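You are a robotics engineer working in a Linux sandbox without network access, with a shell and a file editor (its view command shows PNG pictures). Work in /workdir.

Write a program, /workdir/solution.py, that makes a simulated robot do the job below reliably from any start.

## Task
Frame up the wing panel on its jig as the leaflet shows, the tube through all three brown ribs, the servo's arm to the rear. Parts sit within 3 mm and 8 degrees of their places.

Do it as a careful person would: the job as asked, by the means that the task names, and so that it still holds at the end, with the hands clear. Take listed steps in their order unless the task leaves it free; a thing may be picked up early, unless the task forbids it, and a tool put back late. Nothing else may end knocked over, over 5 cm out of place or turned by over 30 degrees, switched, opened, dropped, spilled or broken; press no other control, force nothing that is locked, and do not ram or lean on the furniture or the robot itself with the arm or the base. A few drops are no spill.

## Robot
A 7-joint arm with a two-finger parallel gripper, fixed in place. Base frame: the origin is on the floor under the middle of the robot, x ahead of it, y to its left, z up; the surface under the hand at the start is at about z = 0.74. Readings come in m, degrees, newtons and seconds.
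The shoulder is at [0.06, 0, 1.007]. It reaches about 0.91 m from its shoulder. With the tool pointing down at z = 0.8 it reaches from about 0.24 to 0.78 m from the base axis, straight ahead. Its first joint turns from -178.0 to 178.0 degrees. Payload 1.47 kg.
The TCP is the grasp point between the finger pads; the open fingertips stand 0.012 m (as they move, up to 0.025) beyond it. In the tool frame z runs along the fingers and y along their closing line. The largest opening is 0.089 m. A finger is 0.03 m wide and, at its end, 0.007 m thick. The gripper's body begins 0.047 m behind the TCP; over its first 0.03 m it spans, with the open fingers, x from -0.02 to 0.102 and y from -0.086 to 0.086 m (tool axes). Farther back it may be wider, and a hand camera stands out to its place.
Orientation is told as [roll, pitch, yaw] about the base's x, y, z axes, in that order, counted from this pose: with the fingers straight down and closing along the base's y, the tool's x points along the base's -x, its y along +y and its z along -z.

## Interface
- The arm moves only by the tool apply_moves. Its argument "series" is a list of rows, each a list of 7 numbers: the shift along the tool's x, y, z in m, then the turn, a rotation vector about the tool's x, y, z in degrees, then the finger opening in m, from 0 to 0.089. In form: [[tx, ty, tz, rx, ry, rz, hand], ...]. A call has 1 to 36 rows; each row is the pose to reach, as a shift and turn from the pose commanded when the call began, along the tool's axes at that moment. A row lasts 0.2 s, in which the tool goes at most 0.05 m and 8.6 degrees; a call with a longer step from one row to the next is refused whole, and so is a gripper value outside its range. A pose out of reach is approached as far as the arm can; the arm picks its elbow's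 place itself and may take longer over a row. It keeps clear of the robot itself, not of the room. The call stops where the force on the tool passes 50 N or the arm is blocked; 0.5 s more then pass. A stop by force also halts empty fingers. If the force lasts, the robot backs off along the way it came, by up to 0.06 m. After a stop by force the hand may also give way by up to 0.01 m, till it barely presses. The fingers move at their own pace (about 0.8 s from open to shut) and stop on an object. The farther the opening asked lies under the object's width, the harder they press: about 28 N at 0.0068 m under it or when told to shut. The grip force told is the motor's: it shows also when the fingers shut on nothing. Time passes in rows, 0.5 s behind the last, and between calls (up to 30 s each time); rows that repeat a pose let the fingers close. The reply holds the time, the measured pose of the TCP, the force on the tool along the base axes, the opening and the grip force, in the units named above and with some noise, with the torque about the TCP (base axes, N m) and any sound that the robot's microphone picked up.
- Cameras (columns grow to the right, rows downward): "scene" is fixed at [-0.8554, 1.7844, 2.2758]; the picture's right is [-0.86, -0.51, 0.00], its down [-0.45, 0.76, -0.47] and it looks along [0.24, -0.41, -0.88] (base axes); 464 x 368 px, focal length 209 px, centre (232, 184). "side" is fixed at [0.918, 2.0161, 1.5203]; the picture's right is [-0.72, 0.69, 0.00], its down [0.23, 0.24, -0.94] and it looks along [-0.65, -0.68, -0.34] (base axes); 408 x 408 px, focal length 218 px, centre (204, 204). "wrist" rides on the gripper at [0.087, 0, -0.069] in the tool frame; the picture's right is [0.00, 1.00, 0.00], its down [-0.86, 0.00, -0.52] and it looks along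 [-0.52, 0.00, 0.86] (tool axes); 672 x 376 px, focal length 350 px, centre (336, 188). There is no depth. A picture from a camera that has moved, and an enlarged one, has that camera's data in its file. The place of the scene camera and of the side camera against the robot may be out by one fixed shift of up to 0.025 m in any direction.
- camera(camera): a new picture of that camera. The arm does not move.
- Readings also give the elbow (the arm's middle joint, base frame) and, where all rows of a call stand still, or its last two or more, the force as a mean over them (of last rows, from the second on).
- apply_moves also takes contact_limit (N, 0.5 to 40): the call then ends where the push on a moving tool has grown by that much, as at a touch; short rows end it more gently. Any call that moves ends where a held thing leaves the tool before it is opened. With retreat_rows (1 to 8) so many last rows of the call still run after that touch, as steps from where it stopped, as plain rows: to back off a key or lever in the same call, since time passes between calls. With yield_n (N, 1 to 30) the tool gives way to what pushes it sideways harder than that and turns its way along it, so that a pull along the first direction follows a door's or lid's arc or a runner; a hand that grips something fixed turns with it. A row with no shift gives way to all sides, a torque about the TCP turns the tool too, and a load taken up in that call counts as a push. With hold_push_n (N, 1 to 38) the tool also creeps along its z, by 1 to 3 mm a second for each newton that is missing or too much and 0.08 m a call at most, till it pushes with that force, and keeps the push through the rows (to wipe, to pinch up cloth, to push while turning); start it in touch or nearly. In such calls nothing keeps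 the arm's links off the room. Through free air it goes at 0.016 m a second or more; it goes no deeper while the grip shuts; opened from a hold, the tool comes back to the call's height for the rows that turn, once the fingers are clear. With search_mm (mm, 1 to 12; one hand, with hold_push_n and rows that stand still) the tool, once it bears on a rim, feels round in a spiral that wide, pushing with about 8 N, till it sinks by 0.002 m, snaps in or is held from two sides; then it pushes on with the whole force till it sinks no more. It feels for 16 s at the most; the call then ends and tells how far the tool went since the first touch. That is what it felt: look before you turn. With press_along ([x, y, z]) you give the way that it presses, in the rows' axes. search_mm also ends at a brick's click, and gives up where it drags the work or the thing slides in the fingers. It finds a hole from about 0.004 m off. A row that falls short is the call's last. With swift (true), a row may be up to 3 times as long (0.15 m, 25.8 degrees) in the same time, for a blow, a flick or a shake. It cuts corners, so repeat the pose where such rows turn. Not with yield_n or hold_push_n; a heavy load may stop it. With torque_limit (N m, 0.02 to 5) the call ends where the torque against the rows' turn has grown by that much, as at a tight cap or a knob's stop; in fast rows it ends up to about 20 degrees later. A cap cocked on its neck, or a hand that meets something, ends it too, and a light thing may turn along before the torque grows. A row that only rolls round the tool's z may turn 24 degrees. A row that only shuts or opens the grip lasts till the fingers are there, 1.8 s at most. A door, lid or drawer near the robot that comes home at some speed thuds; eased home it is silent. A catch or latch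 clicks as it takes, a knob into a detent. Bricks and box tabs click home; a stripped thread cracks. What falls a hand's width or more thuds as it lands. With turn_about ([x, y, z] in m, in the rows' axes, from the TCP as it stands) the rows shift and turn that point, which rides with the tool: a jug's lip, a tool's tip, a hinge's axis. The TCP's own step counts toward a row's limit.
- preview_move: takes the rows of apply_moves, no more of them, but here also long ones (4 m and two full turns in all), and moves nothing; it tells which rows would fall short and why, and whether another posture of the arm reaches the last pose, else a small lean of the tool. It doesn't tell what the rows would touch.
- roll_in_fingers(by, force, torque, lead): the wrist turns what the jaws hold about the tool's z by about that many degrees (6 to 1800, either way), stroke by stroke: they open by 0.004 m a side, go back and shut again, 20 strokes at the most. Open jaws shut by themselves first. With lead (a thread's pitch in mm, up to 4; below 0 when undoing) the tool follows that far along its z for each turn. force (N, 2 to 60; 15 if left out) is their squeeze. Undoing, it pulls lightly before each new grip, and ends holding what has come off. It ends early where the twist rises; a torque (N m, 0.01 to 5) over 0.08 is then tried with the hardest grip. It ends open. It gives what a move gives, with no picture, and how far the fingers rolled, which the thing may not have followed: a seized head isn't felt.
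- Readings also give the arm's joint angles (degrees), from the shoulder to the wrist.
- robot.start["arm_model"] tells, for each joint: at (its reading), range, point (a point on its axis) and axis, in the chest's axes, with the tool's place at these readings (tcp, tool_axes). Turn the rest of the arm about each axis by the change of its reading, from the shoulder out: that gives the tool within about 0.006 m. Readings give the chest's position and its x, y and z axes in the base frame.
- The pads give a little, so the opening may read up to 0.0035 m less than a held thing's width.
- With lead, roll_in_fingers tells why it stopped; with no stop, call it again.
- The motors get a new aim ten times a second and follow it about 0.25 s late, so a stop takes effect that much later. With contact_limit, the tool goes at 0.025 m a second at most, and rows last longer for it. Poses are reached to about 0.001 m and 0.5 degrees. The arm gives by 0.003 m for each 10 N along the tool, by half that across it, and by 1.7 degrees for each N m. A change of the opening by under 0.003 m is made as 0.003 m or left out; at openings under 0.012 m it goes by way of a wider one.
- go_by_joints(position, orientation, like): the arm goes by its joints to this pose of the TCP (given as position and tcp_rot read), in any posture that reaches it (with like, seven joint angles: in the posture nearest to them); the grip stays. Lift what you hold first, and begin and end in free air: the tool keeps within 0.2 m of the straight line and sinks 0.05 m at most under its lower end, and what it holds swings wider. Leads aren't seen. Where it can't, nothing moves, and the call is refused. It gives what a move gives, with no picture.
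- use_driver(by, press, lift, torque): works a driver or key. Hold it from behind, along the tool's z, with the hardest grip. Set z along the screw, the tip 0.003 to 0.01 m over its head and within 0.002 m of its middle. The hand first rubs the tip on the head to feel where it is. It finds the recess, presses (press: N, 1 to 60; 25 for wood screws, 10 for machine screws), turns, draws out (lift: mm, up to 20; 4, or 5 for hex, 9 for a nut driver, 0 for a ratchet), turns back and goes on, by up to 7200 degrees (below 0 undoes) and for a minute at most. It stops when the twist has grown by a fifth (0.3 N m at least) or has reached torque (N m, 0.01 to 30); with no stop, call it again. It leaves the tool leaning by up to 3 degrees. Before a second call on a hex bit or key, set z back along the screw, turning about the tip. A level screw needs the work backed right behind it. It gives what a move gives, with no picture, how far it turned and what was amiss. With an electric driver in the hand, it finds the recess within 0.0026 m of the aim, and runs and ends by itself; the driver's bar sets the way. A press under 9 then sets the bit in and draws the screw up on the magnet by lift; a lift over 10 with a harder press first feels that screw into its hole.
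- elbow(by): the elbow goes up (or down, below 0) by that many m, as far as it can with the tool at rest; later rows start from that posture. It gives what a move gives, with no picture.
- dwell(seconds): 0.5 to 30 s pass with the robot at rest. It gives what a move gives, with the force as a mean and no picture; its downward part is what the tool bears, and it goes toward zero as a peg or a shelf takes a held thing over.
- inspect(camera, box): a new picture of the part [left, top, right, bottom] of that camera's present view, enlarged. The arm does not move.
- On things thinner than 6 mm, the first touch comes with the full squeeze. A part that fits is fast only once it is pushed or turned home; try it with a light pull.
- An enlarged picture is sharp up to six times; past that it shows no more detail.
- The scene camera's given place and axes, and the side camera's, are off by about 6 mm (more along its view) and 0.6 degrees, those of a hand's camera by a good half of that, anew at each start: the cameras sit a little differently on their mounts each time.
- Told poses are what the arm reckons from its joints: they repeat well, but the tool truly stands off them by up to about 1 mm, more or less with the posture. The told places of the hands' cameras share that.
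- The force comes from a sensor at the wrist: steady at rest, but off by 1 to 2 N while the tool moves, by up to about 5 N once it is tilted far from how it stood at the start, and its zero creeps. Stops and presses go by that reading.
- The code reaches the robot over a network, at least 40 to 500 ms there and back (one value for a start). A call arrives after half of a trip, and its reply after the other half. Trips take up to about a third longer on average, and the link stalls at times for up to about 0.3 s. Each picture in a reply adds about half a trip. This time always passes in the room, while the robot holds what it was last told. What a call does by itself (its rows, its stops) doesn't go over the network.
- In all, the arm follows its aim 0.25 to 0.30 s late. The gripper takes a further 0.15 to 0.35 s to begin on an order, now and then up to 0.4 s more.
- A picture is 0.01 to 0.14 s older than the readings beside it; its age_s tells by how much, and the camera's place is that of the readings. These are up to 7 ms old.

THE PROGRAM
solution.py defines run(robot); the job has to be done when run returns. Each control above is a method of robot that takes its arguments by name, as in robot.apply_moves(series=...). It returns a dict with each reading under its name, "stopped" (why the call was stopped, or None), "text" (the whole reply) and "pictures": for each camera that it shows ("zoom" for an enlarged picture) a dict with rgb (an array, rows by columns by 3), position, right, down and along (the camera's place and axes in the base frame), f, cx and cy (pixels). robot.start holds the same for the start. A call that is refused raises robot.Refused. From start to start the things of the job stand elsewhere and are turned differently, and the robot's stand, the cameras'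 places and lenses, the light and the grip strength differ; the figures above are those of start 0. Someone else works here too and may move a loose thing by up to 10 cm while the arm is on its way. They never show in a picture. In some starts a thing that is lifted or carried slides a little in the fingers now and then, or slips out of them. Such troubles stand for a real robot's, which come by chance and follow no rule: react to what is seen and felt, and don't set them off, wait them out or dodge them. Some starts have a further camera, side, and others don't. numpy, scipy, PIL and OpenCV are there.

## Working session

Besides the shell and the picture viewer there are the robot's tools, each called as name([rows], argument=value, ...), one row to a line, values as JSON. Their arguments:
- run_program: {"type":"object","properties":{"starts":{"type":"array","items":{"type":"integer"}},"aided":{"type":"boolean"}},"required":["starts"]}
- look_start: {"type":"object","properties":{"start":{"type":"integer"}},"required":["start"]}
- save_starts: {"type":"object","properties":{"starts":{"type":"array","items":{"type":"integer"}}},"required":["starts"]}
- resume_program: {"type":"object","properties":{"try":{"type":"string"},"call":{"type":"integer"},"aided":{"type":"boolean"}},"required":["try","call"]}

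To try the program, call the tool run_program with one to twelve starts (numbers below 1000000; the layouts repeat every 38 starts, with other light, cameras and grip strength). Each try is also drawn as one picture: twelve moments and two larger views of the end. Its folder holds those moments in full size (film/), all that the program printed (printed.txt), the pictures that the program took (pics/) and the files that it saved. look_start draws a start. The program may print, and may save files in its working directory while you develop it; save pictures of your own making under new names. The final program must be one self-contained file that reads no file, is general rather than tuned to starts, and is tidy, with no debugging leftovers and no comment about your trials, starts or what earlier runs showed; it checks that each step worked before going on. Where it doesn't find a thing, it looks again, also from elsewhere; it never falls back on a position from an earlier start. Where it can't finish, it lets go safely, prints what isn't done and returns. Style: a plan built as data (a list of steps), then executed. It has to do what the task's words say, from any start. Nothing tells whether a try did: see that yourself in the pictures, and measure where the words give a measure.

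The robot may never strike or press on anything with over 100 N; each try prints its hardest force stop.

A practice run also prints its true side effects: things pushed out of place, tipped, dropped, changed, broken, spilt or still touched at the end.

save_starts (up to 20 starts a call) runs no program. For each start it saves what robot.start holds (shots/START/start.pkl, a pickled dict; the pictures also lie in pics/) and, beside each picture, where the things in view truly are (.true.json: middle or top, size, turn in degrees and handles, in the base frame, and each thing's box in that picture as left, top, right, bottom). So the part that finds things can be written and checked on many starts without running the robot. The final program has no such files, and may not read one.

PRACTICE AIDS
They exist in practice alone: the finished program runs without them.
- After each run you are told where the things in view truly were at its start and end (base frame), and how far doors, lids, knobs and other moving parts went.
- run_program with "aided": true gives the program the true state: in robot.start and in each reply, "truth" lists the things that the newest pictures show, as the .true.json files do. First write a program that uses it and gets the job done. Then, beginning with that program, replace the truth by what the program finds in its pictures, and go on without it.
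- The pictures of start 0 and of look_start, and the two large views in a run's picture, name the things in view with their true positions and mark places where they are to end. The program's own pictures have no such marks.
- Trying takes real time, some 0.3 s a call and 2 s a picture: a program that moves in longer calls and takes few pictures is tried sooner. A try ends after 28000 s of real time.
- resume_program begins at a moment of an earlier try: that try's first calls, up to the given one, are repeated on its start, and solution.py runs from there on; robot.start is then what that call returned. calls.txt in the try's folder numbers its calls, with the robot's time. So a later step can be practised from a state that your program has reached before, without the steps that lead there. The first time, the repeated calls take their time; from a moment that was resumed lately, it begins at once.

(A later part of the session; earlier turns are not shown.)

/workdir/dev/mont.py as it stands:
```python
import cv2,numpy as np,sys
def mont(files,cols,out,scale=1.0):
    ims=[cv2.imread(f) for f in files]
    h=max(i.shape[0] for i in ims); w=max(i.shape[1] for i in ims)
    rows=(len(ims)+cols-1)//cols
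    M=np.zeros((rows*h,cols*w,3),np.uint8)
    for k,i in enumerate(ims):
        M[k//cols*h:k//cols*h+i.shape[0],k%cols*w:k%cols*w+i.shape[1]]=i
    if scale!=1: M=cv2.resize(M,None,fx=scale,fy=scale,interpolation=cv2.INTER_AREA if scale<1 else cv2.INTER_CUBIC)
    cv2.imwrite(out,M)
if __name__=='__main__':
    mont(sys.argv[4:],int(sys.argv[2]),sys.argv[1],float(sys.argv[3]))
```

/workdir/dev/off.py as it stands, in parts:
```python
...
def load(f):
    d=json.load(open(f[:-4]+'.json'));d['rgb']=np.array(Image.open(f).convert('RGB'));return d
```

```bash
cd /workdir/runs; for s in 5 6 7 9; do echo == $s; grep -v "^   rows\|^   fit\|^   jig" 017_start$s/log.txt | paste - - | cut -c1-150; done; echo; grep -v "^   rows" 017_start8/log.txt | cut -c1-180
```

```text
== 5
JIG [619.13 -92.19 761.29  -0.03   0.1   -0.16] [ 1.57 -1.03 -0.76 -0.32  0.58  0.32]	tall spar 43.0
   ERR 3.8 [-3.56 -0.14  0.55  0.32 -0.21  0.07]	low spar 195.6
   TROUBLE it does not go into its place tips [32.09 20.12 12.05] 368.3 2.9	brown rib 1 371.5
   ERR 0.8 [ 0.65 -0.23  0.14  0.31 -0.16 -0.03]	brown rib 2 427.7
   ERR 0.6 [-0.5  -0.01  0.23  0.6   0.06 -0.07]	brown rib 3 473.0
   ERR 0.7 [-0.48 -0.13  0.28  0.56  0.02 -0.06]	pale rib 1 518.8
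   ERR 1.6 [ 0.13 -0.45 -0.41 -0.75 -0.95  0.1 ]	pale rib 2 564.6
   ERR 1.0 [-0.49 -0.38 -0.2  -0.17 -0.43  0.02]	pale rib 3 610.3
   ERR 1.1 [-0.26 -0.39 -0.66 -0.45 -0.22  0.14]	pale rib 4 658.2
   ERR 1.6 [-0.27 -0.34 -0.28 -0.13 -0.86  0.5 ]	pale rib 5 706.0
   ERR 0.9 [-0.3  -0.25  0.27 -0.28 -0.53  0.22]	pale rib 6 754.5
   ERR 1.4 [-0.29  0.1   0.53  0.8  -0.6  -0.49]	tube 804.8
   ERR 1.4 [-0.17  1.11  0.15  6.13 -0.1   0.18]	servo mount 855.1
   ERR 5.2 [-0.66  1.23  2.24  1.47  4.22 -0.08]	servo 947.1
   ERR 4.2 [-2.44  0.13 -2.46  0.29 -1.36 -1.35]	trailing edge 1008.9
   ERR 1.5 [ 0.31 -0.61  0.83 -1.54  0.04  0.04]	leading edge 1068.0
   ERR 0.7 [ 0.18 -0.28  0.18 -0.79  0.1   0.04]	top spar 1135.6
   ERR 1.2 [ 0.98 -0.19  0.2  -1.69 -0.01 -0.17]	
== 6
JIG [ 570.15 -141.52  761.7    -0.05    0.05    0.1 ] [-0.95 -1.    0.32 -0.13  0.1  -0.09]	tall spar 54.6
   ERR 3.3 [-3.31 -0.08  0.29  0.21  0.05  0.03]	low spar 237.4
   TROUBLE it does not go into its place tips [32.55 20.22  8.2 ] 428.6 3.1	brown rib 1 432.4
   ERR 1.1 [-0.33  0.16  0.94  0.02  0.09 -0.06]	brown rib 2 490.2
   ERR 1.6 [-0.18  0.02  0.82 -0.19 -0.61 -0.49]	brown rib 3 545.3
   ERR 2.7 [ 0.09 -0.22  1.37 -0.44 -1.2  -0.3 ]	pale rib 1 599.3
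   ERR 0.3 [-0.09  0.02 -0.17 -0.05  0.09 -0.1 ]	pale rib 2 657.1
   ERR 1.1 [ 0.29 -0.47 -0.66 -0.4  -0.25  0.04]	pale rib 3 715.0
   ERR 2.3 [-0.33  0.33 -1.15 -0.9  -0.93 -0.07]	pale rib 4 775.4
   ERR 0.8 [ 0.27  0.1  -0.14 -0.34 -0.44 -0.19]	pale rib 5 834.8
   ERR 1.1 [-0.43 -0.37 -0.22 -0.32 -0.55  0.16]	pale rib 6 893.4
   ERR 0.9 [ 0.02 -0.46  0.2  -0.17 -0.06 -0.35]	tube 953.4
   ERR 3.2 [ -0.78  -0.02   0.01 -10.82   0.13  -1.22]	servo mount 1016.8
   TROUBLE it does not go into its place tips [ 23.17 -59.99  28.88] 1264.1 6.1000000000000005	servo 1267.8
   ERR 3.5 [ 0.17 -0.2  -2.55 -0.29  1.85  0.14]	trailing edge 1327.3
   TROUBLE the fingers did not get hold of it tips [ -39.32 -376.62    6.61] 1352.5 0.0	leading edge 1356.7
   ERR 1.7 [-0.68 -0.09 -0.35 -2.7  -0.14 -0.18]	top spar 1429.5
   ERR 1.5 [-0.49 -0.3   0.82 -3.7   0.04  0.16]	
== 7
JIG [669.43 -41.3  761.     0.06   0.13  -0.07] [-0.41 -0.21 -2.5  -0.2  -0.16  0.47]	tall spar 44.7
   ERR 3.4 [-3.32 -0.16  0.17  0.61  0.11  0.01]	low spar 200.6
   ERR 5.0 [-4.92  0.1   0.28  1.32 -0.05 -0.04]	brown rib 1 360.6
   ERR 0.8 [-0.57 -0.32  0.36  0.27 -0.07  0.02]	brown rib 2 408.1
   ERR 0.7 [-0.04 -0.08  0.58  0.6   0.13 -0.06]	brown rib 3 458.1
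   ERR 0.8 [-0.46 -0.29  0.46  0.49  0.05 -0.05]	pale rib 1 505.8
   ERR 1.3 [-0.46 -0.44 -0.43  0.06 -0.54  0.11]	pale rib 2 552.5
   ERR 1.6 [-0.02 -0.57 -0.59 -0.48 -0.84  0.05]	pale rib 3 600.7
   ERR 1.2 [-0.06 -0.32 -0.36 -0.84 -0.59  0.28]	pale rib 4 649.6
   ERR 2.1 [-0.38 -0.42 -0.97  0.56 -0.85  0.22]	pale rib 5 698.1
   ERR 1.0 [ 0.63  0.11  0.26  0.58 -0.26 -0.52]	pale rib 6 749.4
   ERR 1.2 [-0.13  0.31  0.16  0.7  -0.84  0.1 ]	tube 800.6
   ERR 1.9 [ 0.72  1.52 -0.26  7.87 -0.    0.15]	servo mount 855.3
   TROUBLE the fingers did not get hold of it tips [-163.14  -82.72    2.41] 874.9 0.0	servo 878.0
   ERR 1.6 [-0.9   0.6   0.64 -0.14 -0.68 -0.39]	trailing edge 946.1
   TROUBLE the fingers did not get hold of it tips [ -37.76 -377.06    7.43] 969.6 0.0	leading edge 972.7
   ERR 2.2 [ 0.15 -0.99 -0.97 -5.6   0.17  0.04]	top spar 1037.5
   ERR 2.1 [ 1.52  0.38 -0.08 -4.31  0.26 -0.02]	
== 9
JIG [571.26   9.19 761.79   0.01   0.06  -0.03] [-0.38 -0.25 -1.16  0.18 -0.   -0.  ]	tall spar 38.5
   ERR 3.4 [-3.36  0.03  0.46 -0.63 -0.01  0.01]	low spar 86.5
   ERR 0.8 [-0.    0.19  0.66  0.07  0.05  0.09]	brown rib 1 200.1
   ERR 0.7 [-0.47 -0.22  0.2   0.33 -0.17 -0.03]	brown rib 2 241.2
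   ERR 0.6 [-0.45 -0.07  0.29  0.62  0.01  0.02]	brown rib 3 279.7
   ERR 0.4 [-0.16  0.04  0.35  0.4   0.01  0.02]	pale rib 1 319.0
   ERR 0.7 [-0.42 -0.36 -0.03 -0.31 -0.36 -0.04]	pale rib 2 358.8
   ERR 0.9 [-0.46 -0.3  -0.01  0.1  -0.47  0.12]	pale rib 3 399.6
   ERR 3.8 [ 0.56 -0.41 -1.87 -2.07 -1.62 -0.42]	pale rib 4 440.4
   ERR 2.4 [-0.48 -0.47 -0.75 -0.37 -1.23  0.37]	pale rib 5 482.1
   ERR 0.9 [-0.1   0.28  0.12  0.62 -0.68 -0.25]	pale rib 6 523.3
   TROUBLE it does not go into its place tips [  -1.74 -160.9    24.82] 657.6 2.8	tube 660.5
   ERR 2.1 [ 0.9   1.45 -0.77  4.57  0.33 -0.36]	servo mount 705.3
   ERR 3.4 [1.52 1.97 0.93 1.63 0.2  1.48]	servo 763.2
   TROUBLE it is not to be seen tips [-187.58   89.75  124.4 ] 770.6 22.9	trailing edge 773.5
   ERR 2.9 [-0.17  0.28  1.17 -3.4   0.29  0.08]	leading edge 869.5
   ERR 1.5 [-0.78 -0.9  -0.41 -3.73  0.02 -0.  ]	top spar 957.1
   ERR 1.2 [ 0.01  0.03  0.52  2.34 -0.07 -0.19]	

JIG [620.09 -92.29 761.78  -0.02  -0.09  -0.14] [ 2.92 -1.64 -6.69  0.1  -0.   -0.07]
tall spar 39.8
   fit[locate] 0.96 518 [0.07 0.03 0.16 0.   0.05 0.11] T-m [ 0.4  2.2 -1. ] yaw 0.0 tilt 0
   fit[take] 0.90 273 [ 0.    0.03 -0.    0.    0.   -0.13] T-m [ 0.4  2.2 -1. ] yaw 0.0 tilt 0
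   fit[sight] 0.94 256 [-0.   -0.93  0.   -0.   -0.   -0.3 ] T-m [ 0.3  2.  -0.9] yaw -90.0 tilt 0
   jig[sight] 0.98 331 [-0.13 -0.11  0.29 -0.02 -0.02  0.03]
   TROUBLE it does not go into its place tips [-37.58  20.59  11.64] 195.7 3.2
low spar 198.7
   fit[locate] 0.93 504 [ 0.58 -0.07  1.    0.23  0.06  0.07] T-m [-0.1  2.3 -1.8] yaw 0.0 tilt 0
   fit[take] 0.89 275 [ 0.    0.24  0.   -0.12  0.   -0.07] T-m [-0.1  2.1 -1.8] yaw 0.0 tilt 0
   fit[sight] 0.95 259 [-0.   -0.85  0.   -0.   -0.   -0.2 ] T-m [-0.1  2.1 -1.7] yaw -90.0 tilt 0
   jig[sight] 0.85 308 [-0.07  0.1   0.32 -0.   -0.05  0.08]
   jig[error] 0.91 1120 [ 0.01  0.04 -0.17 -0.04 -0.02  0.24]
   fit[error] 0.79 432 [-4.78  0.14  0.42  1.44  0.07  0.03] T-m [-0.1 -2.6 -1.1] yaw -90.0 tilt 0
   ERR 4.8 [-4.78  0.14  0.42  1.44  0.07  0.03]
brown rib 1 344.3
   fit[locate] 0.80 171 [-0.22 -0.11  0.45 -0.1  -0.02  0.03] T-m [-0.4  2.1 -1.5] yaw -90.0 tilt 0
   fit[take] 0.83 106 [-0.02  0.07 -0.01 -0.03 -0.01  0.01] T-m [-0.4  2.  -1.5] yaw -90.0 tilt 0
   TROUBLE the arm did not get through (stopped in row 5: the held thing left the tool; the commanded pose is now the measured one) tips [ -0.64 159.31  64.58] 362.7 0.0
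time: 362.7
position: [0.6196, 0.067, 0.85]
tcp_rot: [-0.1, 0.3, 180.0]
contact_force: [0.2, -0.5, -0.3]
moment: [0.06, 0.03, 0.0]
grip_width: 0.0
gripper_force: 18.8
joint angles: [12.3, 25.0, -6.2, 103.9, 3.5, 51.0, 4.5]
elbow: [0.228, 0.0308, 1.2501]
joints allow a turn about the tool's z of: [20
```

```bash
cd /workdir/runs; grep -v "^   rows" 017_start10/log.txt | cut -c1-150 | head -70
```

```text
JIG [569.8   58.38 761.41  -0.06   0.15  -0.05] [-2.65 -1.19  1.57 -0.16  0.   -0.16]
tall spar 39.3
   fit[locate] 0.97 489 [ 0.28  0.13 -0.03  0.   -0.17  0.01] T-m [ 0.1  1.5 -0.7] yaw 0.0 tilt 0
   fit[take] 0.92 487 [0.   0.18 0.01 0.28 0.01 0.01] T-m [ 0.1  1.3 -0.7] yaw 0.0 tilt 0
   fit[sight] 1.00 199 [-0.   -0.66 -0.   -0.    0.   -0.07] T-m [-0.1  1.6 -0.2] yaw -90.0 tilt 0
   jig[sight] 0.94 322 [ 0.18 -0.04 -0.23 -0.02 -0.01  0.04]
   TROUBLE it does not go into its place tips [-36.97  18.79   7.26] 192.7 3.2
low spar 195.7
   fit[locate] 0.96 493 [ 0.27  0.09  0.07  0.01 -0.19 -0.02] T-m [ 0.2  1.5 -0.8] yaw 0.0 tilt 0
   fit[take] 0.87 455 [ 0.01  0.19  0.01  0.05  0.01 -0.03] T-m [ 0.2  1.3 -0.8] yaw 0.0 tilt 0
   fit[sight] 0.94 189 [-0.   -0.67  0.    0.   -0.   -0.06] T-m [-0.7 -0.  -0.4] yaw -90.0 tilt 0
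   jig[sight] 0.87 293 [ 0.31  0.16 -0.09 -0.01  0.    0.06]
   TROUBLE it does not go into its place tips [32.37 19.68  6.64] 347.7 3.2
brown rib 1 350.7
   fit[locate] 0.85 182 [ 0.24  0.16  0.44 -0.03 -0.06  0.02] T-m [-0.2  1.4 -1.4] yaw -90.0 tilt 0
   fit[take] 0.74 112 [ 0.2  -0.02 -0.01  0.03 -0.01  0.  ] T-m [-0.4  1.4 -1.4] yaw -90.0 tilt 0
   fit[sight] 0.38 24 [ 0.    0.15  0.    0.   -0.   -0.68] T-m [-0.2  0.1 -0.6] yaw -90.0 tilt 1
   jig[sight] 0.81 265 [-0.11  0.06  0.27 -0.02 -0.04  0.1 ]
   jig[error] 0.77 589 [ 0.19  0.26  0.02 -0.01 -0.06  0.17]
   fit[error] 0.51 103 [-0.21 -1.44 -1.55  0.45 -2.59  0.19] T-m [0.1 0.9 0.8] yaw -89.0 tilt 0
   ERR 4.8 [-0.21 -1.44 -1.55  0.45 -2.59  0.19]
brown rib 2 411.9
   fit[locate] 0.85 182 [-0.03  0.28  1.    0.18 -0.11 -0.01] T-m [ 0.   1.4 -1.5] yaw -90.0 tilt 0
   fit[take] 0.77 117 [ 0.47  0.02 -0.01  0.03 -0.01 -0.05] T-m [-0.5  1.4 -1.4] yaw -90.0 tilt 0
   fit[sight] 0.56 31 [ 0.   -0.23  0.    0.   -0.   -0.28] T-m [-0.3  0.8 -1.1] yaw -90.0 tilt 0
   jig[sight] 0.83 286 [ 0.16  0.18  0.08 -0.03 -0.03  0.14]
   jig[error] 0.77 672 [ 0.24  0.1  -0.16 -0.02  0.01  0.14]
   fit[error] 0.68 135 [-0.13 -0.98  1.05 -0.84 -0.68  0.39] T-m [ 0.4  1.3 -0.6] yaw -89.0 tilt 2
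   ERR 1.9 [-0.13 -0.98  1.05 -0.84 -0.68  0.39]
brown rib 3 452.1
   fit[locate] 0.82 176 [ 0.14 -0.14  0.26 -0.05 -0.06  0.01] T-m [-0.2  1.7 -1.1] yaw -90.0 tilt 0
   fit[take] 0.77 116 [ 0.06  0.5   0.    0.06  0.   -0.05] T-m [-0.3  1.2 -1.1] yaw -90.0 tilt 0
   fit[sight] 0.58 33 [ 0.    0.38  0.    0.   -0.   -0.83] T-m [-0.4  0.2 -0.4] yaw -90.0 tilt 0
   jig[sight] 0.82 313 [ 0.33  0.18 -0.02 -0.03 -0.04  0.15]
   jig[error] 0.81 739 [ 0.29  0.1  -0.06 -0.04 -0.06  0.13]
   fit[error] 0.55 110 [-0.04 -1.26 -1.7  -1.92 -4.35 -0.09] T-m [1.  0.4 3. ] yaw -89.0 tilt 2
   ERR 6.6 [-0.04 -1.26 -1.7  -1.92 -4.35 -0.09]
pale rib 1 492.7
   fit[locate] 0.76 161 [ 0.21  0.25  0.51 -0.09 -0.08  0.01] T-m [-0.2  1.3 -1.4] yaw -90.0 tilt 0
   fit[take] 0.74 116 [ 0.32 -0.11 -0.01  0.1  -0.01 -0.01] T-m [-0.5  1.4 -1.4] yaw -90.0 tilt 0
   fit[sight] 0.65 78 [ 0.   -1.45  0.   -0.   -0.    1.08] T-m [-1.4  2.  -0.4] yaw -90.0 tilt 0
   jig[sight] 0.77 334 [ 0.32  0.07 -0.09  0.01 -0.04  0.11]
   jig[error] 0.80 751 [-0.3  -0.23 -0.05 -0.02 -0.08  0.04]
   fit[error] 0.75 142 [ 0.23  1.2   7.87 -0.01  6.85 -0.89] T-m [-0.2  1.6 -0.6] yaw -91.0 tilt 7
   ERR 15.5 [ 0.23  1.2   7.87 -0.01  6.85 -0.89]
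pale rib 2 589.8
   fit[locate] 0.77 164 [-0.08  0.16  0.35 -0.   -0.13 -0.01] T-m [ 0.1  1.5 -0.8] yaw -90.0 tilt 0
   fit[take] 0.75 114 [ 0.19  0.2   0.01  0.06  0.01 -0.  ] T-m [-0.1  1.3 -0.9] yaw -90.0 tilt 0
   fit[sight] 0.75 88 [ 0.   -1.44 -0.   -0.    0.    1.07] T-m [ 0.9  2.5 -0.4] yaw -90.0 tilt 1
   jig[sight] 0.82 356 [-0.28 -0.05 -0.02  0.01 -0.05  0.02]
   jig[error] 0.83 799 [-0.4  -0.15  0.03 -0.01 -0.06  0.02]
   fit[error] 0.72 137 [ 0.04 -1.89  6.77 -0.24  1.69 -0.92] T-m [ 0.2  1.6 -0.7] yaw -91.0 tilt 2
   ERR 8.6 [ 0.04 -1.89  6.77 -0.24  1.69 -0.92]
pale rib 3 765.3
   fit[locate] 0.78 167 [-0.25  0.14  0.03 -0.17 -0.03  0.03] T-m [ 0.2  1.4 -0.9] yaw -90.0 tilt 0
   fit[take] 0.72 102 [0.37 0.09 0.01 0.01 0.01 0.02] T-m [-0.2  1.3 -0.9] yaw -90.0 tilt 0
   fit[sight] 0.59 66 [ 0.   -1.43  0.   -0.   -0.    0.95] T-m [-0.3  2.4 -0.7] yaw -90.0 tilt 1
   jig[sight] 0.84 321 [-0.2   0.2   0.13  0.02 -0.06 -0.  ]
   jig[error] 0.82 767 [-0.21  0.64 -0.11  0.01 -0.1   0.02]
   fit[error] 0.70 133 [-0.9  -1.06  6.42 -0.48  1.55 -1.03] T-m [-0.   0.9 -0.3] yaw -91.0 tilt 2
   ERR 8.2 [-0.9  -1.06  6.42 -0.48  1.55 -1.03]
pale rib 4 865.3
   fit[locate] 0.78 166 [-0.16  0.28  1.04  0.03 -0.19 -0.01] T-m [ 0.1  1.4 -1.5] yaw -90.0 tilt 0
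   fit[take] 0.75 118 [ 0.51  0.21 -0.    0.08 -0.   -0.01] T-m [-0.4  1.2 -1.5] yaw -90.0 tilt 0
   fit[sight] 0.67 80 [ 0.   -1.46  0.   -0.   -0.    1.06] T-m [ 0.3  2.1 -0.5] yaw -90.0 tilt 0
   jig[sight] 0.89 314 [-0.28  0.62 -0.14  0.06 -0.06 -0.04]
   TROUBLE it does not go into its place tips [ -2.51 -79.18  17.74] 1029.8 3.2
pale rib 5 1032.7
   fit[locate] 0.76 164 [-0.2   0.41  0.52  0.04 -0.13  0.  ] T-m [ 0.1  1.1 -1.3] yaw -90.0 tilt 0
   fit[take] 0.69 109 [ 0.31  0.28  0.    0.1  -0.   -0.02] T-m [-0.2  0.9 -1.3] yaw -90.0 tilt 0
```

```bash
cd /workdir/runs; for s in 5 6 7 8 9 10; do stat -c '%y %n' 017_start$s/log.txt 017_start$s/solution.py 017_start$s/pics/003_wrist.png 017_start$s/film.png| cut -c12-19,36-; done; nproc; sed -n 2,75p 017_start5/log.txt | cut -c1-130
```

```text
10:08:12 017_start5/log.txt
09:29:04 017_start5/solution.py
00:00:00 017_start5/film.png
10:18:29 017_start6/log.txt
09:29:03 017_start6/solution.py
00:00:00 017_start6/film.png
10:04:35 017_start7/log.txt
09:29:03 017_start7/solution.py
00:00:00 017_start7/pics/003_wrist.png
00:00:00 017_start7/film.png
09:42:44 017_start8/log.txt
09:29:50 017_start8/solution.py
00:00:00 017_start8/pics/003_wrist.png
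00:00:00 017_start8/film.png
10:03:55 017_start9/log.txt
09:29:50 017_start9/solution.py
00:00:00 017_start9/pics/003_wrist.png
00:00:00 017_start9/film.png
11:06:20 017_start10/log.txt
09:29:03 017_start10/solution.py
00:00:00 017_start10/pics/003_wrist.png
00:00:00 017_start10/film.png
2
tall spar 43.0
   fit[locate] 0.97 493 [ 0.4   0.24 -0.16  0.08  0.03  0.04] T-m [ 1.1  1.9 -0.3] yaw 0.0 tilt 0
   fit[take] 0.92 488 [ 0.    0.06  0.01 -0.13  0.01 -0.05] T-m [ 1.1  1.8 -0.3] yaw 0.0 tilt 0
   fit[sight] 0.97 242 [-0.   -0.64  0.   -0.    0.   -0.15] T-m [ 0.9  1.2 -0.6] yaw -90.0 tilt 0
   jig[sight] 0.94 304 [ 0.13  0.1  -0.22 -0.03 -0.01  0.05]
   rows {} tips [-34.75  19.73  12.73] F [-0.11  0.27 -0.49] M [-0.06, -0.03, 0.01] w 2.9 
   rows {} tips [-35.75  20.09  10.71] F [ 0.32  0.11 -0.2 ] M [-0.04, -0.03, -0.06] w 3.1 
   rows {} tips [-35.45  20.02   9.12] F [-0.35  0.41  0.97] M [-0.28, 0.01, -0.07] w 3.1 
   rows {} tips [-35.44  19.67   7.53] F [0.18 0.37 0.88] M [-0.25, 0.05, -0.05] w 2.9 
   rows {} tips [-35.34  19.67   7.03] F [-1.22  0.64  3.7 ] M [-0.2, 0.05, -0.05] w 2.9 
   rows {} tips [-35.04  19.61   7.03] F [-2.14  0.73  5.69] M [-0.17, 0.11, -0.06] w 2.9 
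   rows {} tips [-34.86  19.61   7.03] F [-0.54  0.05  6.43] M [-0.15, 0.06, -0.03] w 2.9 
   rows {} tips [-34.66  19.81   6.93] F [-2.28  0.25 10.  ] M [-0.12, 0.09, -0.05] w 2.9 
   rows {} tips [-35.3   19.75   6.93] F [ 1.56 -0.6   1.98] M [-0.09, -0.03, -0.06] w 2.9 
   rows {} tips [-35.65  19.21  13.03] F [ 0.26  0.04 -0.22] M [-0.05, 0.06, 0.01] w 2.9 
   rows {} tips [-35.35  19.12  10.63] F [ 0.31  0.01 -0.18] M [0.04, 0.06, 0.0] w 2.9 
   rows {} tips [-35.44  19.12   8.73] F [ 0.24  0.25 -0.17] M [-0.05, 0.02, 0.01] w 2.9 
   rows {} tips [-35.34  18.79   7.23] F [0.01 0.49 0.77] M [-0.23, 0.01, -0.02] w 2.9 
   rows {} tips [-35.24  18.69   7.03] F [-1.33  0.89  3.77] M [-0.23, 0.06, 0.0] w 2.9 
   rows {} tips [-35.2   18.69   7.03] F [-1.66 -0.07  5.58] M [-0.16, 0.07, 0.02] w 2.9 
   rows {} tips [-35.    18.69   7.03] F [-2.46  0.06  7.34] M [-0.17, 0.1, 0.03] w 2.9 
   rows {} tips [-34.91  18.73   7.03] F [-1.6   0.49  8.49] M [-0.17, 0.06, 0.04] w 2.9 
   rows {} tips [-35.7   18.93   7.03] F [ 1.11 -0.18  2.19] M [-0.15, -0.05, 0.02] w 2.9 
   rows {} tips [-35.61  21.11  12.81] F [ 0.67  0.34 -0.18] M [-0.08, -0.02, -0.12] w 3.1 
   rows {} tips [-35.41  20.96  10.61] F [0.94 0.28 0.08] M [-0.02, 0.04, -0.11] w 3.1 
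   rows {} tips [-35.21  21.06   8.91] F [ 1.12  0.43 -0.04] M [-0.04, 0.07, -0.09] w 3.1 
   rows {} tips [-35.04  20.02   7.11] F [-0.26  0.36  0.52] M [-0.02, 0.06, -0.04] w 3.1 
   rows {} tips [-34.8   20.02   7.11] F [-1.63  0.5   3.67] M [-0.11, 0.06, -0.1] w 3.1 
   rows {} tips [-34.76  20.02   7.01] F [-1.84 -0.44  5.15] M [-0.05, 0.07, -0.08] w 3.1 
   rows {} tips [-34.72  20.02   7.01] F [-0.95 -0.02  6.25] M [-0.08, 0.05, -0.09] w 3.1 
   rows {} tips [-34.62  20.02   7.02] F [-2.77  0.25  9.93] M [-0.05, 0.11, -0.1] w 3.1 
   rows {} tips [-35.86  20.42   7.01] F [ 1.86 -0.78  1.65] M [-0.04, -0.02, -0.17] w 3.1 
   rows {} tips [-34.36  20.68  13.22] F [-0.67  0.15  0.87] M [0.12, 0.03, 0.11] w 3.1 
   rows {} tips [-34.65  19.76  10.81] F [-0.69  0.16  0.06] M [0.0, 0.03, 0.09] w 3.1 
   rows {} tips [-34.55  19.56   8.71] F [-0.56  0.2  -0.02] M [-0.03, 0.04, 0.08] w 3.1 
   rows {} tips [-34.9   20.82   6.93] F [-0.09  0.25  0.88] M [0.07, 0.02, 0.08] w 2.9 
   rows {} tips [-34.64  20.72   6.83] F [-2.25  1.7   4.5 ] M [-0.14, 0.1, 0.04] w 2.9 
   rows {} tips [-34.54  20.62   6.83] F [-3.84  1.97  6.65] M [-0.11, 0.1, 0.05] w 2.9 
   rows {} tips [-34.5   20.52   6.82] F [-3.96  0.97  8.1 ] M [-0.1, 0.14, 0.07] w 3.1 
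   rows {} tips [-35.1   20.32   6.83] F [0.75 0.98 2.5 ] M [-0.04, 0.0, 0.0] w 2.9 
   rows {} tips [-35.93  19.41  13.41] F [ 1.32 -0.05  1.48] M [0.23, 0.04, -0.15] w 3.1 
   rows {} tips [-35.63  19.81  11.71] F [ 1.26 -0.19  1.28] M [0.21, -0.01, -0.15] w 3.1 
   rows {} tips [-35.42  19.69   9.31] F [1.25 0.1  0.16] M [0.01, 0.0, -0.14] w 3.1 
   rows {} tips [-35.78  19.61   8.22] F [2.31 0.63 1.39] M [-0.17, 0.01, -0.18] w 3.1 
   rows {} tips [-35.91  19.02   6.92] F [-0.19  1.1   4.97] M [-0.21, 0.04, -0.19] w 3.1 
   rows {} tips [-35.87  19.02   6.92] F [-0.46  0.12  6.38] M [-0.19, 0.07, -0.15] w 3.1 
   rows {} tips [-35.77  19.02   6.92] F [-1.28  0.22  8.17] M [-0.18, 0.08, -0.15] w 3.1 
   rows {} tips [-35.63  19.02   6.82] F [-0.71  0.67  9.28] M [-0.15, 0.07, -0.15] w 3.1 
   rows {} tips [-36.07  19.06   6.92] F [2.76 0.02 2.32] M [-0.15, -0.02, -0.18] w 3.1 
   rows {} tips [-35.35  18.86  13.23] F [ 0.18  0.34 -0.04] M [-0.05, 0.0, 0.01] w 2.9 
   rows {} tips [-36.05  18.55  11.13] F [ 0.3   0.3  -0.16] M [-0.04, 0.0, -0.04] w 2.9 
   rows {} tips [-35.24  18.86   9.23] F [-0.01  0.17  0.14] M [-0.03, 0.03, 0.01] w 2.9 
   rows {} tips [-35.04  19.09   7.63] F [-0.11  0.28  1.34] M [-0.28, 0.0, 0.02] w 2.9 
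   rows {} tips [-35.04  18.83   6.53] F [-0.68  0.62  3.29] M [-0.24, 0.04, 0.02] w 2.9 
   rows {} tips [-35.    18.73   6.53] F [-0.41  1.08  5.62] M [-0.23, 0.06, 0.02] w 2.9 
   rows {} tips [-35.    18.68   6.53] F [-1.32  1.15  7.47] M [-0.15, 0.1, 0.03] w 2.9 
   rows {} tips [-34.86  18.68   6.53] F [-2.28  1.28  9.35] M [-0.15, 0.07, 0.03] w 2.9 
   rows {} tips [-35.5   18.92   6.83] F [ 1.18 -0.29  2.57] M [-0.13, 0.02, 0.02] w 2.9 
   rows {} tips [-34.97  21.63  12.73] F [-0.07  0.02  0.36] M [-0.01, 0.06, 0.04] w 2.9 
   rows {} tips [-35.87  20.93  10.53] F [ 0.28  0.01 -0.13] M [0.0, 0.03, 0.01] w 2.9 
   rows {} tips [-35.07  21.63   8.83] F [ 0.1   0.17 -0.13] M [-0.04, 0.06, 0.04] w 2.9 
   rows {} tips [-35.16  21.58   6.83] F [-0.14  0.12  0.27] M [0.05, 0.0, 0.04] w 2.9 
   rows {} tips [-34.96  21.36   6.23] F [-0.96  0.14  2.91] M [0.11, 0.11, 0.04] w 2.9 
   rows {} tips [-34.96  21.36   6.13] F [-1.59  0.25  4.07] M [0.14, 0.1, 0.03] w 2.9 
   rows {} tips [-35.56  21.6    3.23] F [ 0.61 -0.11  1.7 ] M [0.18, 0.06, -0.02] w 2.9 
   rows {} tips [-35.16  21.76   2.63] F [-0.99 -0.08  4.47] M [0.14, 0.09, 0.0] w 2.9 
   rows {} tips [-35.07  21.76   2.63] F [-0.67  0.46  5.81] M [0.14, 0.08, 0.0] w 2.9 
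   rows {} tips [-35.71  21.52   2.63] F [1.62 0.47 0.75] M [0.11, 0.04, 0.0] w 2.9 
   jig[error] 0.92 997 [ 0.06 -0.2  -0.18 -0.02 -0.02  0.16]
   fit[error] 0.80 405 [-3.56 -0.14  0.55  0.32 -0.21  0.07] T-m [ 1.  -1.2 -0.7] yaw -90.0 tilt 0
   ERR 3.8 [-3.56 -0.14  0.55  0.32 -0.21  0.07]
low spar 195.6
   fit[locate] 0.95 489 [ 0.54  0.29 -0.08  0.1  -0.12  0.11] T-m [ 1.1  1.9 -0.4] yaw 0.0 tilt 0
   fit[take] 0.90 494 [ 0.   -0.14  0.01 -0.24  0.01 -0.1 ] T-m [ 1.1  2.  -0.4] yaw 0.0 tilt 0stat: cannot statx '017_start5/pics/003_wrist.png': No such file or directory
stat: cannot statx '017_start6/pics/003_wrist.png': No such file or directory
```

```bash
cd /workdir/runs/017_start8; tail -14 calls.txt; ls pics | tail -12; python3 /workdir/dev/mont.py /tmp/m.png 2 0.9 $(ls pics/*_wrist.png | tail -2) ../017_start5/pics/$(ls ../017_start5/pics | grep wrist.png | sed -n 17p) ../017_start5/pics/$(ls ../017_start5/pics | grep wrist.png | sed -n 18p)
```

```text
278 351.3 s apply_moves
279 352.8 s apply_moves
280 352.9 s camera
281 354.6 s apply_moves
282 356.2 s apply_moves
283 357.5 s apply_moves
284 358.7 s dwell
285 359.9 s apply_moves
286 361.2 s apply_moves
287 362.7 s apply_moves
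288 363.8 s dwell
289 364.0 s camera
290 365.5 s apply_moves
291 365.7 s camera
311_wrist.json
311_wrist.png
313_wrist.json
313_wrist.png
315_wrist.json
315_wrist.png
318_wrist.json
318_wrist.png
328_wrist.json
328_wrist.png
330_wrist.json
330_wrist.png
```

View /tmp/m.png

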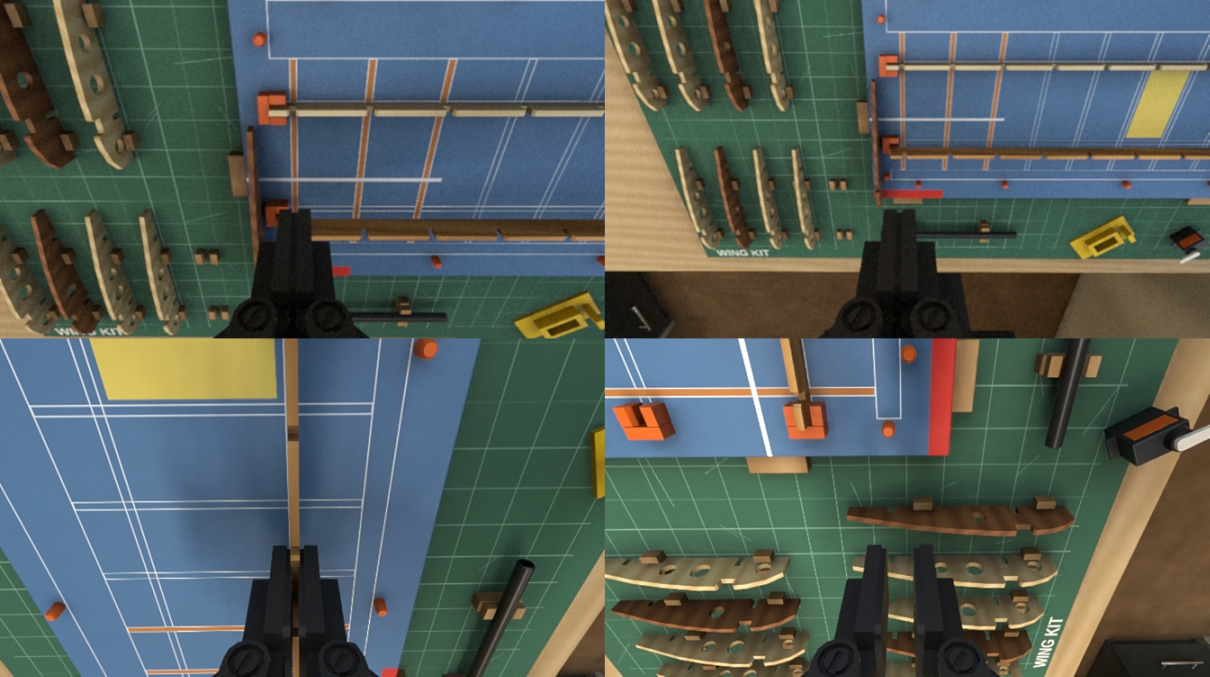

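```bash
cd /workdir/runs; sed -n '/^servo mount/,/^servo /p' 017_start6/log.txt | cut -c1-130 | head -22; echo ...; sed -n '/^trailing/,/^leading/p' 017_start6/log.txt | cut -c1-150 | head; echo; sed -n '/^pale rib 6/,/^tube/p' 017_start9/log.txt | cut -c1-130 | head -18; echo; sed -n '/^servo mount/,/^servo /p' 017_start7/log.txt | cut -c1-130 | head -8; python3 - <<'EOF'
import json,glob
for s in (9,):
  seen=set()
  for f in glob.glob(f'/workdir/shots/{s}/pics/*.true.json'):
    d=json.load(open(f))
    for t in d['things']:
        if 'servo' in t['name'] and t['name'] not in seen: print(s,t);seen.add(t['name'])
EOF
```

```text
servo mount 1016.8
   fit[locate] 0.80 260 [ 0.38  0.48  0.88  0.49  1.2  -0.05] T-m [-0.7  1.4 -1.1] yaw -170.0 tilt 0
   fit[take] 0.89 116 [-0.18  0.09 -0.02  0.   -0.01  0.04] T-m [-0.8  1.2 -1.1] yaw -170.0 tilt 0
   fit[sight] 0.68 67 [ 0.21  0.22 -0.   -0.   -0.   -0.53] T-m [-0.5  1.6 -1.1] yaw -90.0 tilt 1
   jig[sight] 0.91 193 [ 1.21  0.   -0.49  0.02 -0.    0.  ]
   rows {} tips [ 23.31 -58.83  38.14] F [0.04 0.17 0.87] M [-0.03, 0.01, 0.01] w 5.4 
   rows {} tips [ 23.57 -59.03  35.84] F [0.5  0.05 1.76] M [-0.04, 0.07, 0.01] w 5.4 
   rows {} tips [ 23.77 -58.93  34.24] F [0.66 0.1  2.12] M [-0.07, 0.08, 0.01] w 5.4 
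   rows {} tips [ 23.87 -59.37  33.44] F [-0.39  0.35  3.65] M [-0.08, 0.09, -0.01] w 5.4 
   rows {} tips [ 24.67 -59.57  32.68] F [-0.22  0.55  4.42] M [-0.13, 0.09, -0.01] w 6.1 
   rows {} tips [ 24.61 -59.31  32.58] F [0.64 0.52 4.97] M [-0.13, 0.11, 0.01] w 6.1 
   rows {} tips [ 24.86 -59.61  31.38] F [-0.44  0.89  6.23] M [-0.1, 0.09, -0.01] w 6.1 
   rows {} tips [ 25.06 -59.31  30.88] F [-0.43  0.88  7.16] M [-0.11, 0.11, -0.01] w 6.1 
   rows {} tips [ 25.46 -59.01  30.28] F [-0.31  0.89  7.26] M [-0.12, 0.12, -0.02] w 6.1 
   rows {} tips [ 25.96 -58.76  29.58] F [-0.57  1.21  8.18] M [-0.15, 0.1, -0.02] w 6.1 
   rows {} tips [ 24.76 -58.07  29.88] F [1.33 0.56 2.66] M [-0.11, 0.0, 0.03] w 6.1 
   rows {} tips [ 23.92 -59.45  37.03] F [-0.22  0.12 -0.34] M [-0.05, -0.04, 0.01] w 5.4 
   rows {} tips [ 24.22 -59.45  34.73] F [-0.28  0.08 -0.14] M [-0.03, -0.02, 0.0] w 5.4 
   rows {} tips [ 24.32 -59.65  33.33] F [0.07 0.16 0.41] M [-0.04, 0.06, 0.0] w 5.4 
   rows {} tips [ 24.58 -59.59  32.34] F [-0.24  0.35  2.37] M [-0.06, 0.07, 0.0] w 5.4 
   rows {} tips [ 24.43 -59.49  31.28] F [0.63 0.76 3.18] M [-0.1, 0.04, -0.01] w 6.1 
   rows {} tips [ 24.98 -59.69  30.58] F [-0.59  0.72  4.45] M [-0.09, 0.14, -0.02] w 6.1 
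...
trailing edge 1327.3
   fit[locate] 0.94 276 [-0.07 -0.45  0.36 -2.73  0.04  0.02] 
   fit[take] 0.88 125 [ 0.   -0.25  0.02  0.05  0.01 -0.03] 
   TROUBLE the fingers did not get hold of it tips [ -39.32 -376.62    6.61] 1352.5 0.0
leading edge 1356.7

pale rib 6 523.3
   fit[locate] 0.76 161 [-0.11  0.08  0.29 -0.06 -0.08 -0.  ] T-m [-1.3  0.8 -1.6] yaw -90.0 tilt 0
   fit[take] 0.70 103 [ 0.3   0.03  0.   -0.01  0.    0.01] T-m [-1.6  0.7 -1.6] yaw -90.0 tilt 0
   fit[sight] 0.84 51 [ 0.   -0.32  0.    0.   -0.    0.08] T-m [ -1.8   1.2 -11.4] yaw -90.0 tilt 2
   jig[sight] 0.94 101 [ 0.49 -0.12 -0.27 -0.01 -0.03 -0.05]
   rows {} tips [  -1.02 -160.02   23.22] F [ 0.03  0.2  -0.16] M [-0.02, -0.02, 0.0] w 2.8 
   rows {} tips [  -1.02 -160.02   21.22] F [-0.05  0.32 -0.21] M [-0.06, -0.03, -0.01] w 2.8 
   rows {} tips [  -0.92 -160.12   19.22] F [ 0.    0.36 -0.2 ] M [-0.06, -0.01, -0.01] w 2.8 
   rows {} tips [  -1.22 -159.42   18.22] F [-0.59  0.25  1.98] M [-0.05, -0.01, -0.02] w 2.8 
   rows {} tips [  -1.02 -159.48   18.22] F [-2.46  1.    6.05] M [-0.05, 0.06, -0.01] w 2.8 
   rows {} tips [  -0.82 -159.58   18.22] F [-3.24  1.24  7.93] M [-0.01, 0.1, -0.01] w 2.8 
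   rows {} tips [  -1.68 -159.02   18.42] F [ 1.43 -0.47  0.29] M [-0.1, -0.07, 0.01] w 2.8 
   rows {} tips [  -0.42 -159.62   22.72] F [-0.74  0.57  0.26] M [-0.09, -0.02, -0.01] w 2.8 
   rows {} tips [  -0.58 -159.82   22.32] F [-2.07  0.87  3.12] M [-0.09, -0.04, 0.0] w 2.8 
   rows {} tips [  -0.22 -159.82   19.32] F [-0.13  0.56 -0.28] M [-0.09, -0.04, -0.01] w 2.8 
   rows {} tips [  -0.58 -159.82   18.22] F [-0.73  0.55  1.68] M [-0.09, -0.03, -0.01] w 2.8 
   rows {} tips [  -0.48 -159.88   18.22] F [-2.41  1.1   5.96] M [-0.05, 0.03, 0.0] w 2.8 
   rows {} tips [  -0.48 -159.82   18.22] F [-0.52  0.52  6.84] M [-0.09, 0.08, -0.01] w 2.8 

servo mount 855.3
   fit[locate] 0.71 232 [ 0.25  0.4   1.09  0.35 -1.29  0.12] T-m [ 0.2  0.8 -0.2] yaw -15.0 tilt 0
   fit[take] 0.82 106 [ 0.13  0.08 -0.01 -0.02 -0.   -0.04] T-m [ 0.1  0.9 -0.2] yaw -15.0 tilt 0
   TROUBLE the fingers did not get hold of it tips [-163.14  -82.72    2.41] 874.9 0.0
servo 878.0
9 {'name': 'servo mount', 'centre': [0.382, 0.037, 0.759], 'size': [0.035, 0.063, 0.02], 'yaw': 2.0, 'tilt': 0, 'foot_top_z': [0.749, 0.769], 'box': [550, 0, 639, 25]}
```

```bash
cd /workdir/runs/017_start9; grep -n "camera" calls.txt | awk '$2>700 && $2<775' | tr '\n' ';'; ls pics/*wrist.png | wc -l; python3 - <<'EOF'
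import glob,json
fs=sorted(glob.glob('pics/*_wrist.png'),key=lambda f:int(f[5:].split('_')[0]))
import sys;sys.path.insert(0,'/workdir/dev')
from mont import mont
J=[json.load(open(f[:-4]+'.json')) for f in fs]
sel=[f for f,j in zip(fs,J) if j['position'][2]>0.93 and abs(j['position'][0]-0.56)<0.08 ]
print([(f,[round(v,2) for v in j['position']]) for f,j in zip(fs,J) if j['position'][2]>0.93])
EOF
```

```text
603:603 703.9 s camera;605:605 705.4 s camera;609:609 710.6 s camera;611:611 713.1 s camera;613:613 714.6 s camera;616:616 717.2 s camera;625:625 729.9 s camera;649:649 761.8 s camera;651:651 763.2 s camera;654:654 768.1 s camera;656:656 770.6 s camera;128
[('pics/000_wrist.png', [0.37, -0.19, 1.1]), ('pics/003_wrist.png', [0.6, 0.01, 1.14]), ('pics/007_wrist.png', [0.56, 0.01, 1.03]), ('pics/010_wrist.png', [0.62, 0.12, 0.95]), ('pics/014_wrist.png', [0.62, -0.1, 0.95]), ('pics/017_wrist.png', [0.55, 0.01, 0.96]), ('pics/021_wrist.png', [0.67, 0.01, 0.94]), ('pics/025_wrist.png', [0.57, 0.0, 0.97]), ('pics/028_wrist.png', [0.57, 0.12, 0.94]), ('pics/032_wrist.png', [0.57, -0.11, 0.94]), ('pics/035_wrist.png', [0.57, 0.01, 0.97]), ('pics/662_wrist.png', [0.45, -0.1, 0.99]), ('pics/708_wrist.png', [0.45, -0.1, 0.99]), ('pics/710_wrist.png', [0.45, 0.1, 0.99])]
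```

```bash
cd /workdir/runs/017_start9; python3 /workdir/dev/mont.py /tmp/m.png 2 0.9 pics/000_wrist.png pics/003_wrist.png pics/708_wrist.png pics/710_wrist.png
```

```text
(no output)
```

View /tmp/m.png

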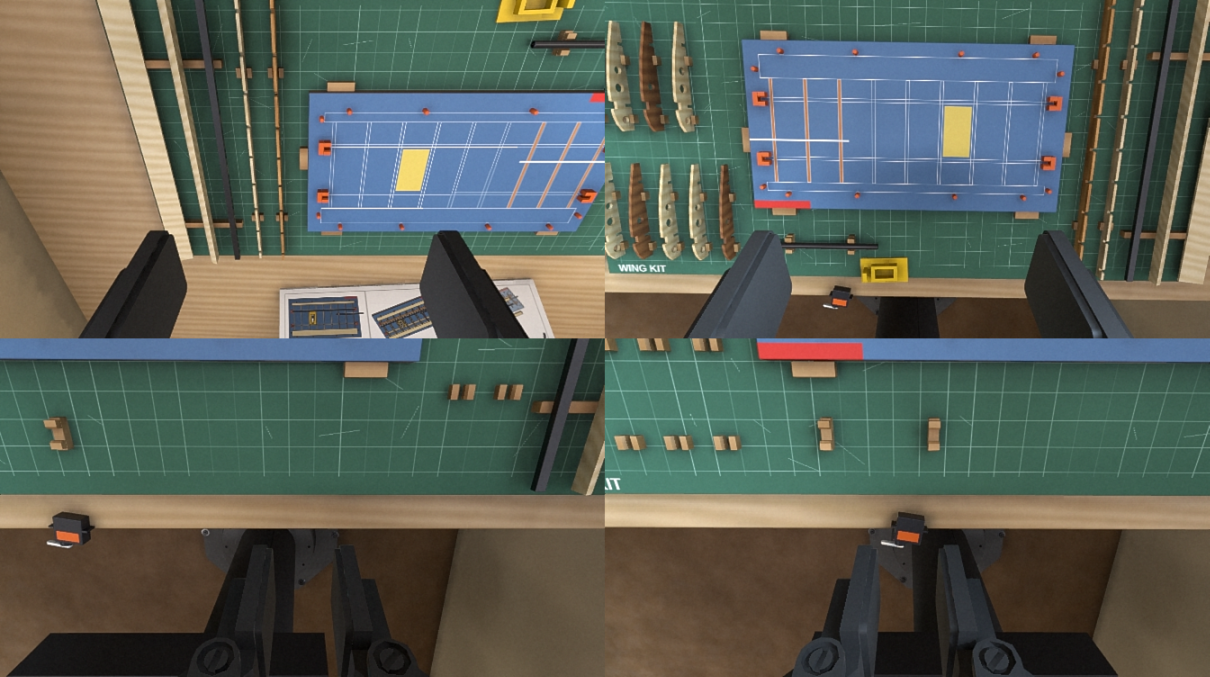

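```bash
cd /workdir; python3 - <<'EOF'
import json,glob
for s in range(38):
  T={}
  for f in glob.glob(f'/workdir/shots/{s}/pics/*.true.json'):
    for t in json.load(open(f))['things']: T[t['name']]=t
  j=T.get('wing jig');o=[]
  if not j and 'tall slotted spar' in T:
      c=T['tall slotted spar']['centre'];j={'centre':[c[0]+.02,c[1]+.226]}
  for n in ('servo mount','wing servo'):
    t=T.get(n)
    o.append('-'.ljust(30) if not t or not j else f"({(t['centre'][0]-j['centre'][0])*1e3:5.0f},{(t['centre'][1]-j['centre'][1])*1e3:5.0f},{t['centre'][2]*1e3:4.0f}) {t['yaw']:5.0f} t{t['tilt']:<3}")
  print(s,j and [round(v*1e3) for v in j['centre'][:2]],*o)
EOF
```

```text
0 [520, -90] -                              -                             
1 [620, -140] ( -155,  -39, 759)     0 t0   ( -200,  -51, 764)   170 t0  
2 [670, -90] ( -194,  -61, 759)   -78 t0   ( -171, -148, 764)    28 t0  
3 [670, -40] ( -197,  -74, 759)   -92 t0   ( -172, -183, 764)  -103 t0  
4 [620, -90] ( -166,  -72, 759)  -138 t0   ( -164, -191, 764)    -3 t0  
5 [620, -90] ( -198,  -26, 759)   -63 t0   ( -195,  178, 764)   120 t0  
6 [570, -140] ( -189,  -80, 759)  -170 t0   ( -155, -174, 764)  -111 t0  
7 [670, -40] ( -158,  -60, 759)   -15 t0   ( -141, -175, 764)  -153 t0  
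8 [620, -90] ( -164,  -69, 759)  -139 t0   ( -159, -157, 764)    46 t0  
9 [570, 10] ( -188,   27, 759)     2 t0   -                             
10 [570, 60] ( -155,  -39, 759)     0 t0   ( -152, -130, 764)   -90 t0  
11 [570, -140] ( -181, -148, 759)   126 t0   ( -194,   45, 764)   113 t0  
12 [620, 10] ( -166,  -52, 759)    -5 t0   ( -178, -157, 764)   -50 t0  
13 [620, -40] ( -198,   57, 759)  -170 t0   -                             
14 [670, -40] ( -198,   88, 759)  -156 t0   ( -126, -101, 764)    10 t0  
15 [620, -40] ( -192,  -20, 759)  -175 t0   -                             
16 [481, -396] -                              -                             
17 [670, -90] ( -158,  -96, 759)    37 t0   ( -133, -167, 764)    74 t0  
18 [670, -90] ( -203,  -52, 759)   155 t19  ( -162, -182, 764)  -128 t0  
19 [670, -40] ( -191,   18, 759)     8 t0   ( -152, -183, 764)   -46 t0  
20 [620, -40] ( -207,   22, 757)  -176 t24  ( -144, -163, 764)  -136 t0  
21 [570, -40] ( -163,  -69, 759)   149 t0   ( -149, -157, 764)   107 t0  
22 [570, -90] -                              -                             
23 [670, -90] ( -192,  -37, 759)   -80 t0   ( -136, -138, 764)   135 t0  
24 [670, -40] ( -190,  -12, 759)  -121 t0   ( -191, -137, 764)  -141 t0  
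25 [570, -40] ( -197,  134, 759)    21 t0   -                             
26 [570, -40] -                              -                             
27 [570, -90] -                              -                             
28 [570, -90] ( -172, -152, 759)  -153 t0   -                             
29 [670, -140] ( -155,  -39, 759)     0 t0   ( -188, -193, 764)   130 t0  
30 [520, -40] ( -158,  -13, 759)  -147 t0   ( -180, -157, 764)  -136 t0  
31 [620, -90] ( -200,   72, 759)  -157 t0   ( -165, -101, 764)  -135 t0  
32 [670, -140] ( -157,   -3, 759)    91 t0   ( -186, -191, 764)  -147 t0  
33 [570, -40] ( -190,  -87, 759)   127 t0   ( -201, -171, 764)    50 t0  
34 [620, -90] ( -172,  -88, 759)     2 t0   ( -150, -173, 764)  -176 t0  
35 [620, 10] ( -207,    3, 757)  -158 t16  ( -195,   86, 764)   -20 t0  
36 [620, 10] ( -198,  -17, 759)    27 t0   ( -147, -154, 764)    29 t0  
37 [620, -90] ( -152,  -84, 759)   -71 t0   ( -173, -172, 764)    62 t0  
```

```bash
cd /workdir/dev; python3 -c "
import cv2
im=cv2.imread('leaf.png');print(im.shape)
cv2.imwrite('/tmp/l.png',cv2.resize(im,None,fx=1200/im.shape[1],fy=1200/im.shape[1],interpolation=cv2.INTER_AREA))
"; stat -c '%y %n' ../runs/014_start3/{solution.py,printed.txt} ../runs/014_start3/*.jpg ../runs/014_start4/{solution.py,*.jpg} | cut -c12-19,36-; ls ../runs/00[2-8]*/pics | grep zoom.png | wc -l
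```

```text
(700, 2260, 3)
08:50:14 ../runs/014_start3/solution.py
09:11:22 ../runs/014_start3/printed.txt
09:00:40 ../runs/014_start3/v070_sight_0.jpg
09:06:21 ../runs/014_start3/v102_sight_0.jpg
09:07:04 ../runs/014_start3/v104_error_0.jpg
09:07:04 ../runs/014_start3/v104_error_1.jpg
08:50:13 ../runs/014_start4/solution.py
08:56:29 ../runs/014_start4/v052_sight_0.jpg
08:58:45 ../runs/014_start4/v064_sight_0.jpg
09:05:07 ../runs/014_start4/v095_sight_0.jpg
09:07:18 ../runs/014_start4/v100_locate_0.jpg
09:07:18 ../runs/014_start4/v100_locate_1.jpg
09:13:13 ../runs/014_start4/v126_sight_0.jpg
115
```

View /tmp/l.png

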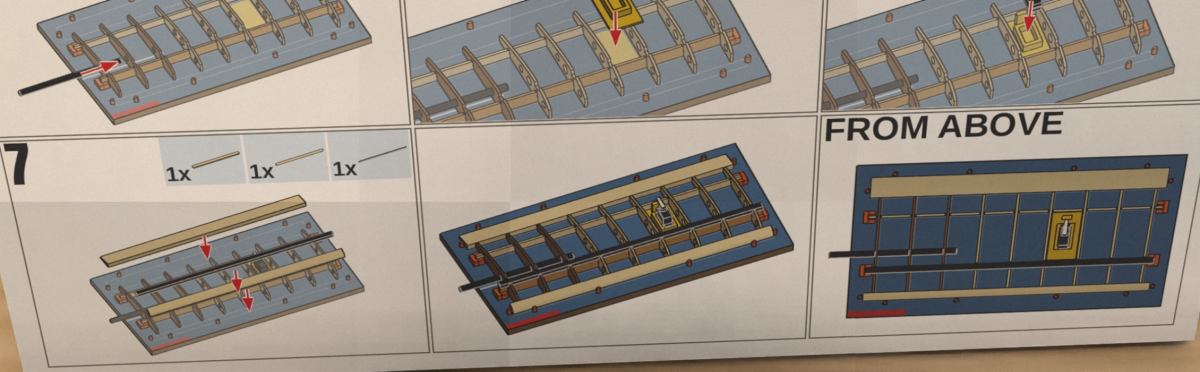

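```bash
cd /workdir/dev; python3 -c "
import cv2
im=cv2.imread('leaf.png')
c=im[400:540,1540:1880]
c=cv2.resize(c,None,fx=3.6,fy=3.6,interpolation=cv2.INTER_CUBIC)
c=(255*(c/255.)**0.7).astype('uint8')
for x in range(0,c.shape[1],50): cv2.line(c,(x,0),(x,8),(0,0,255)); cv2.putText(c,str(x),(x,20),0,.35,(0,0,255))
cv2.imwrite('/tmp/l.png',c)
"
```

```text
(no output)
```

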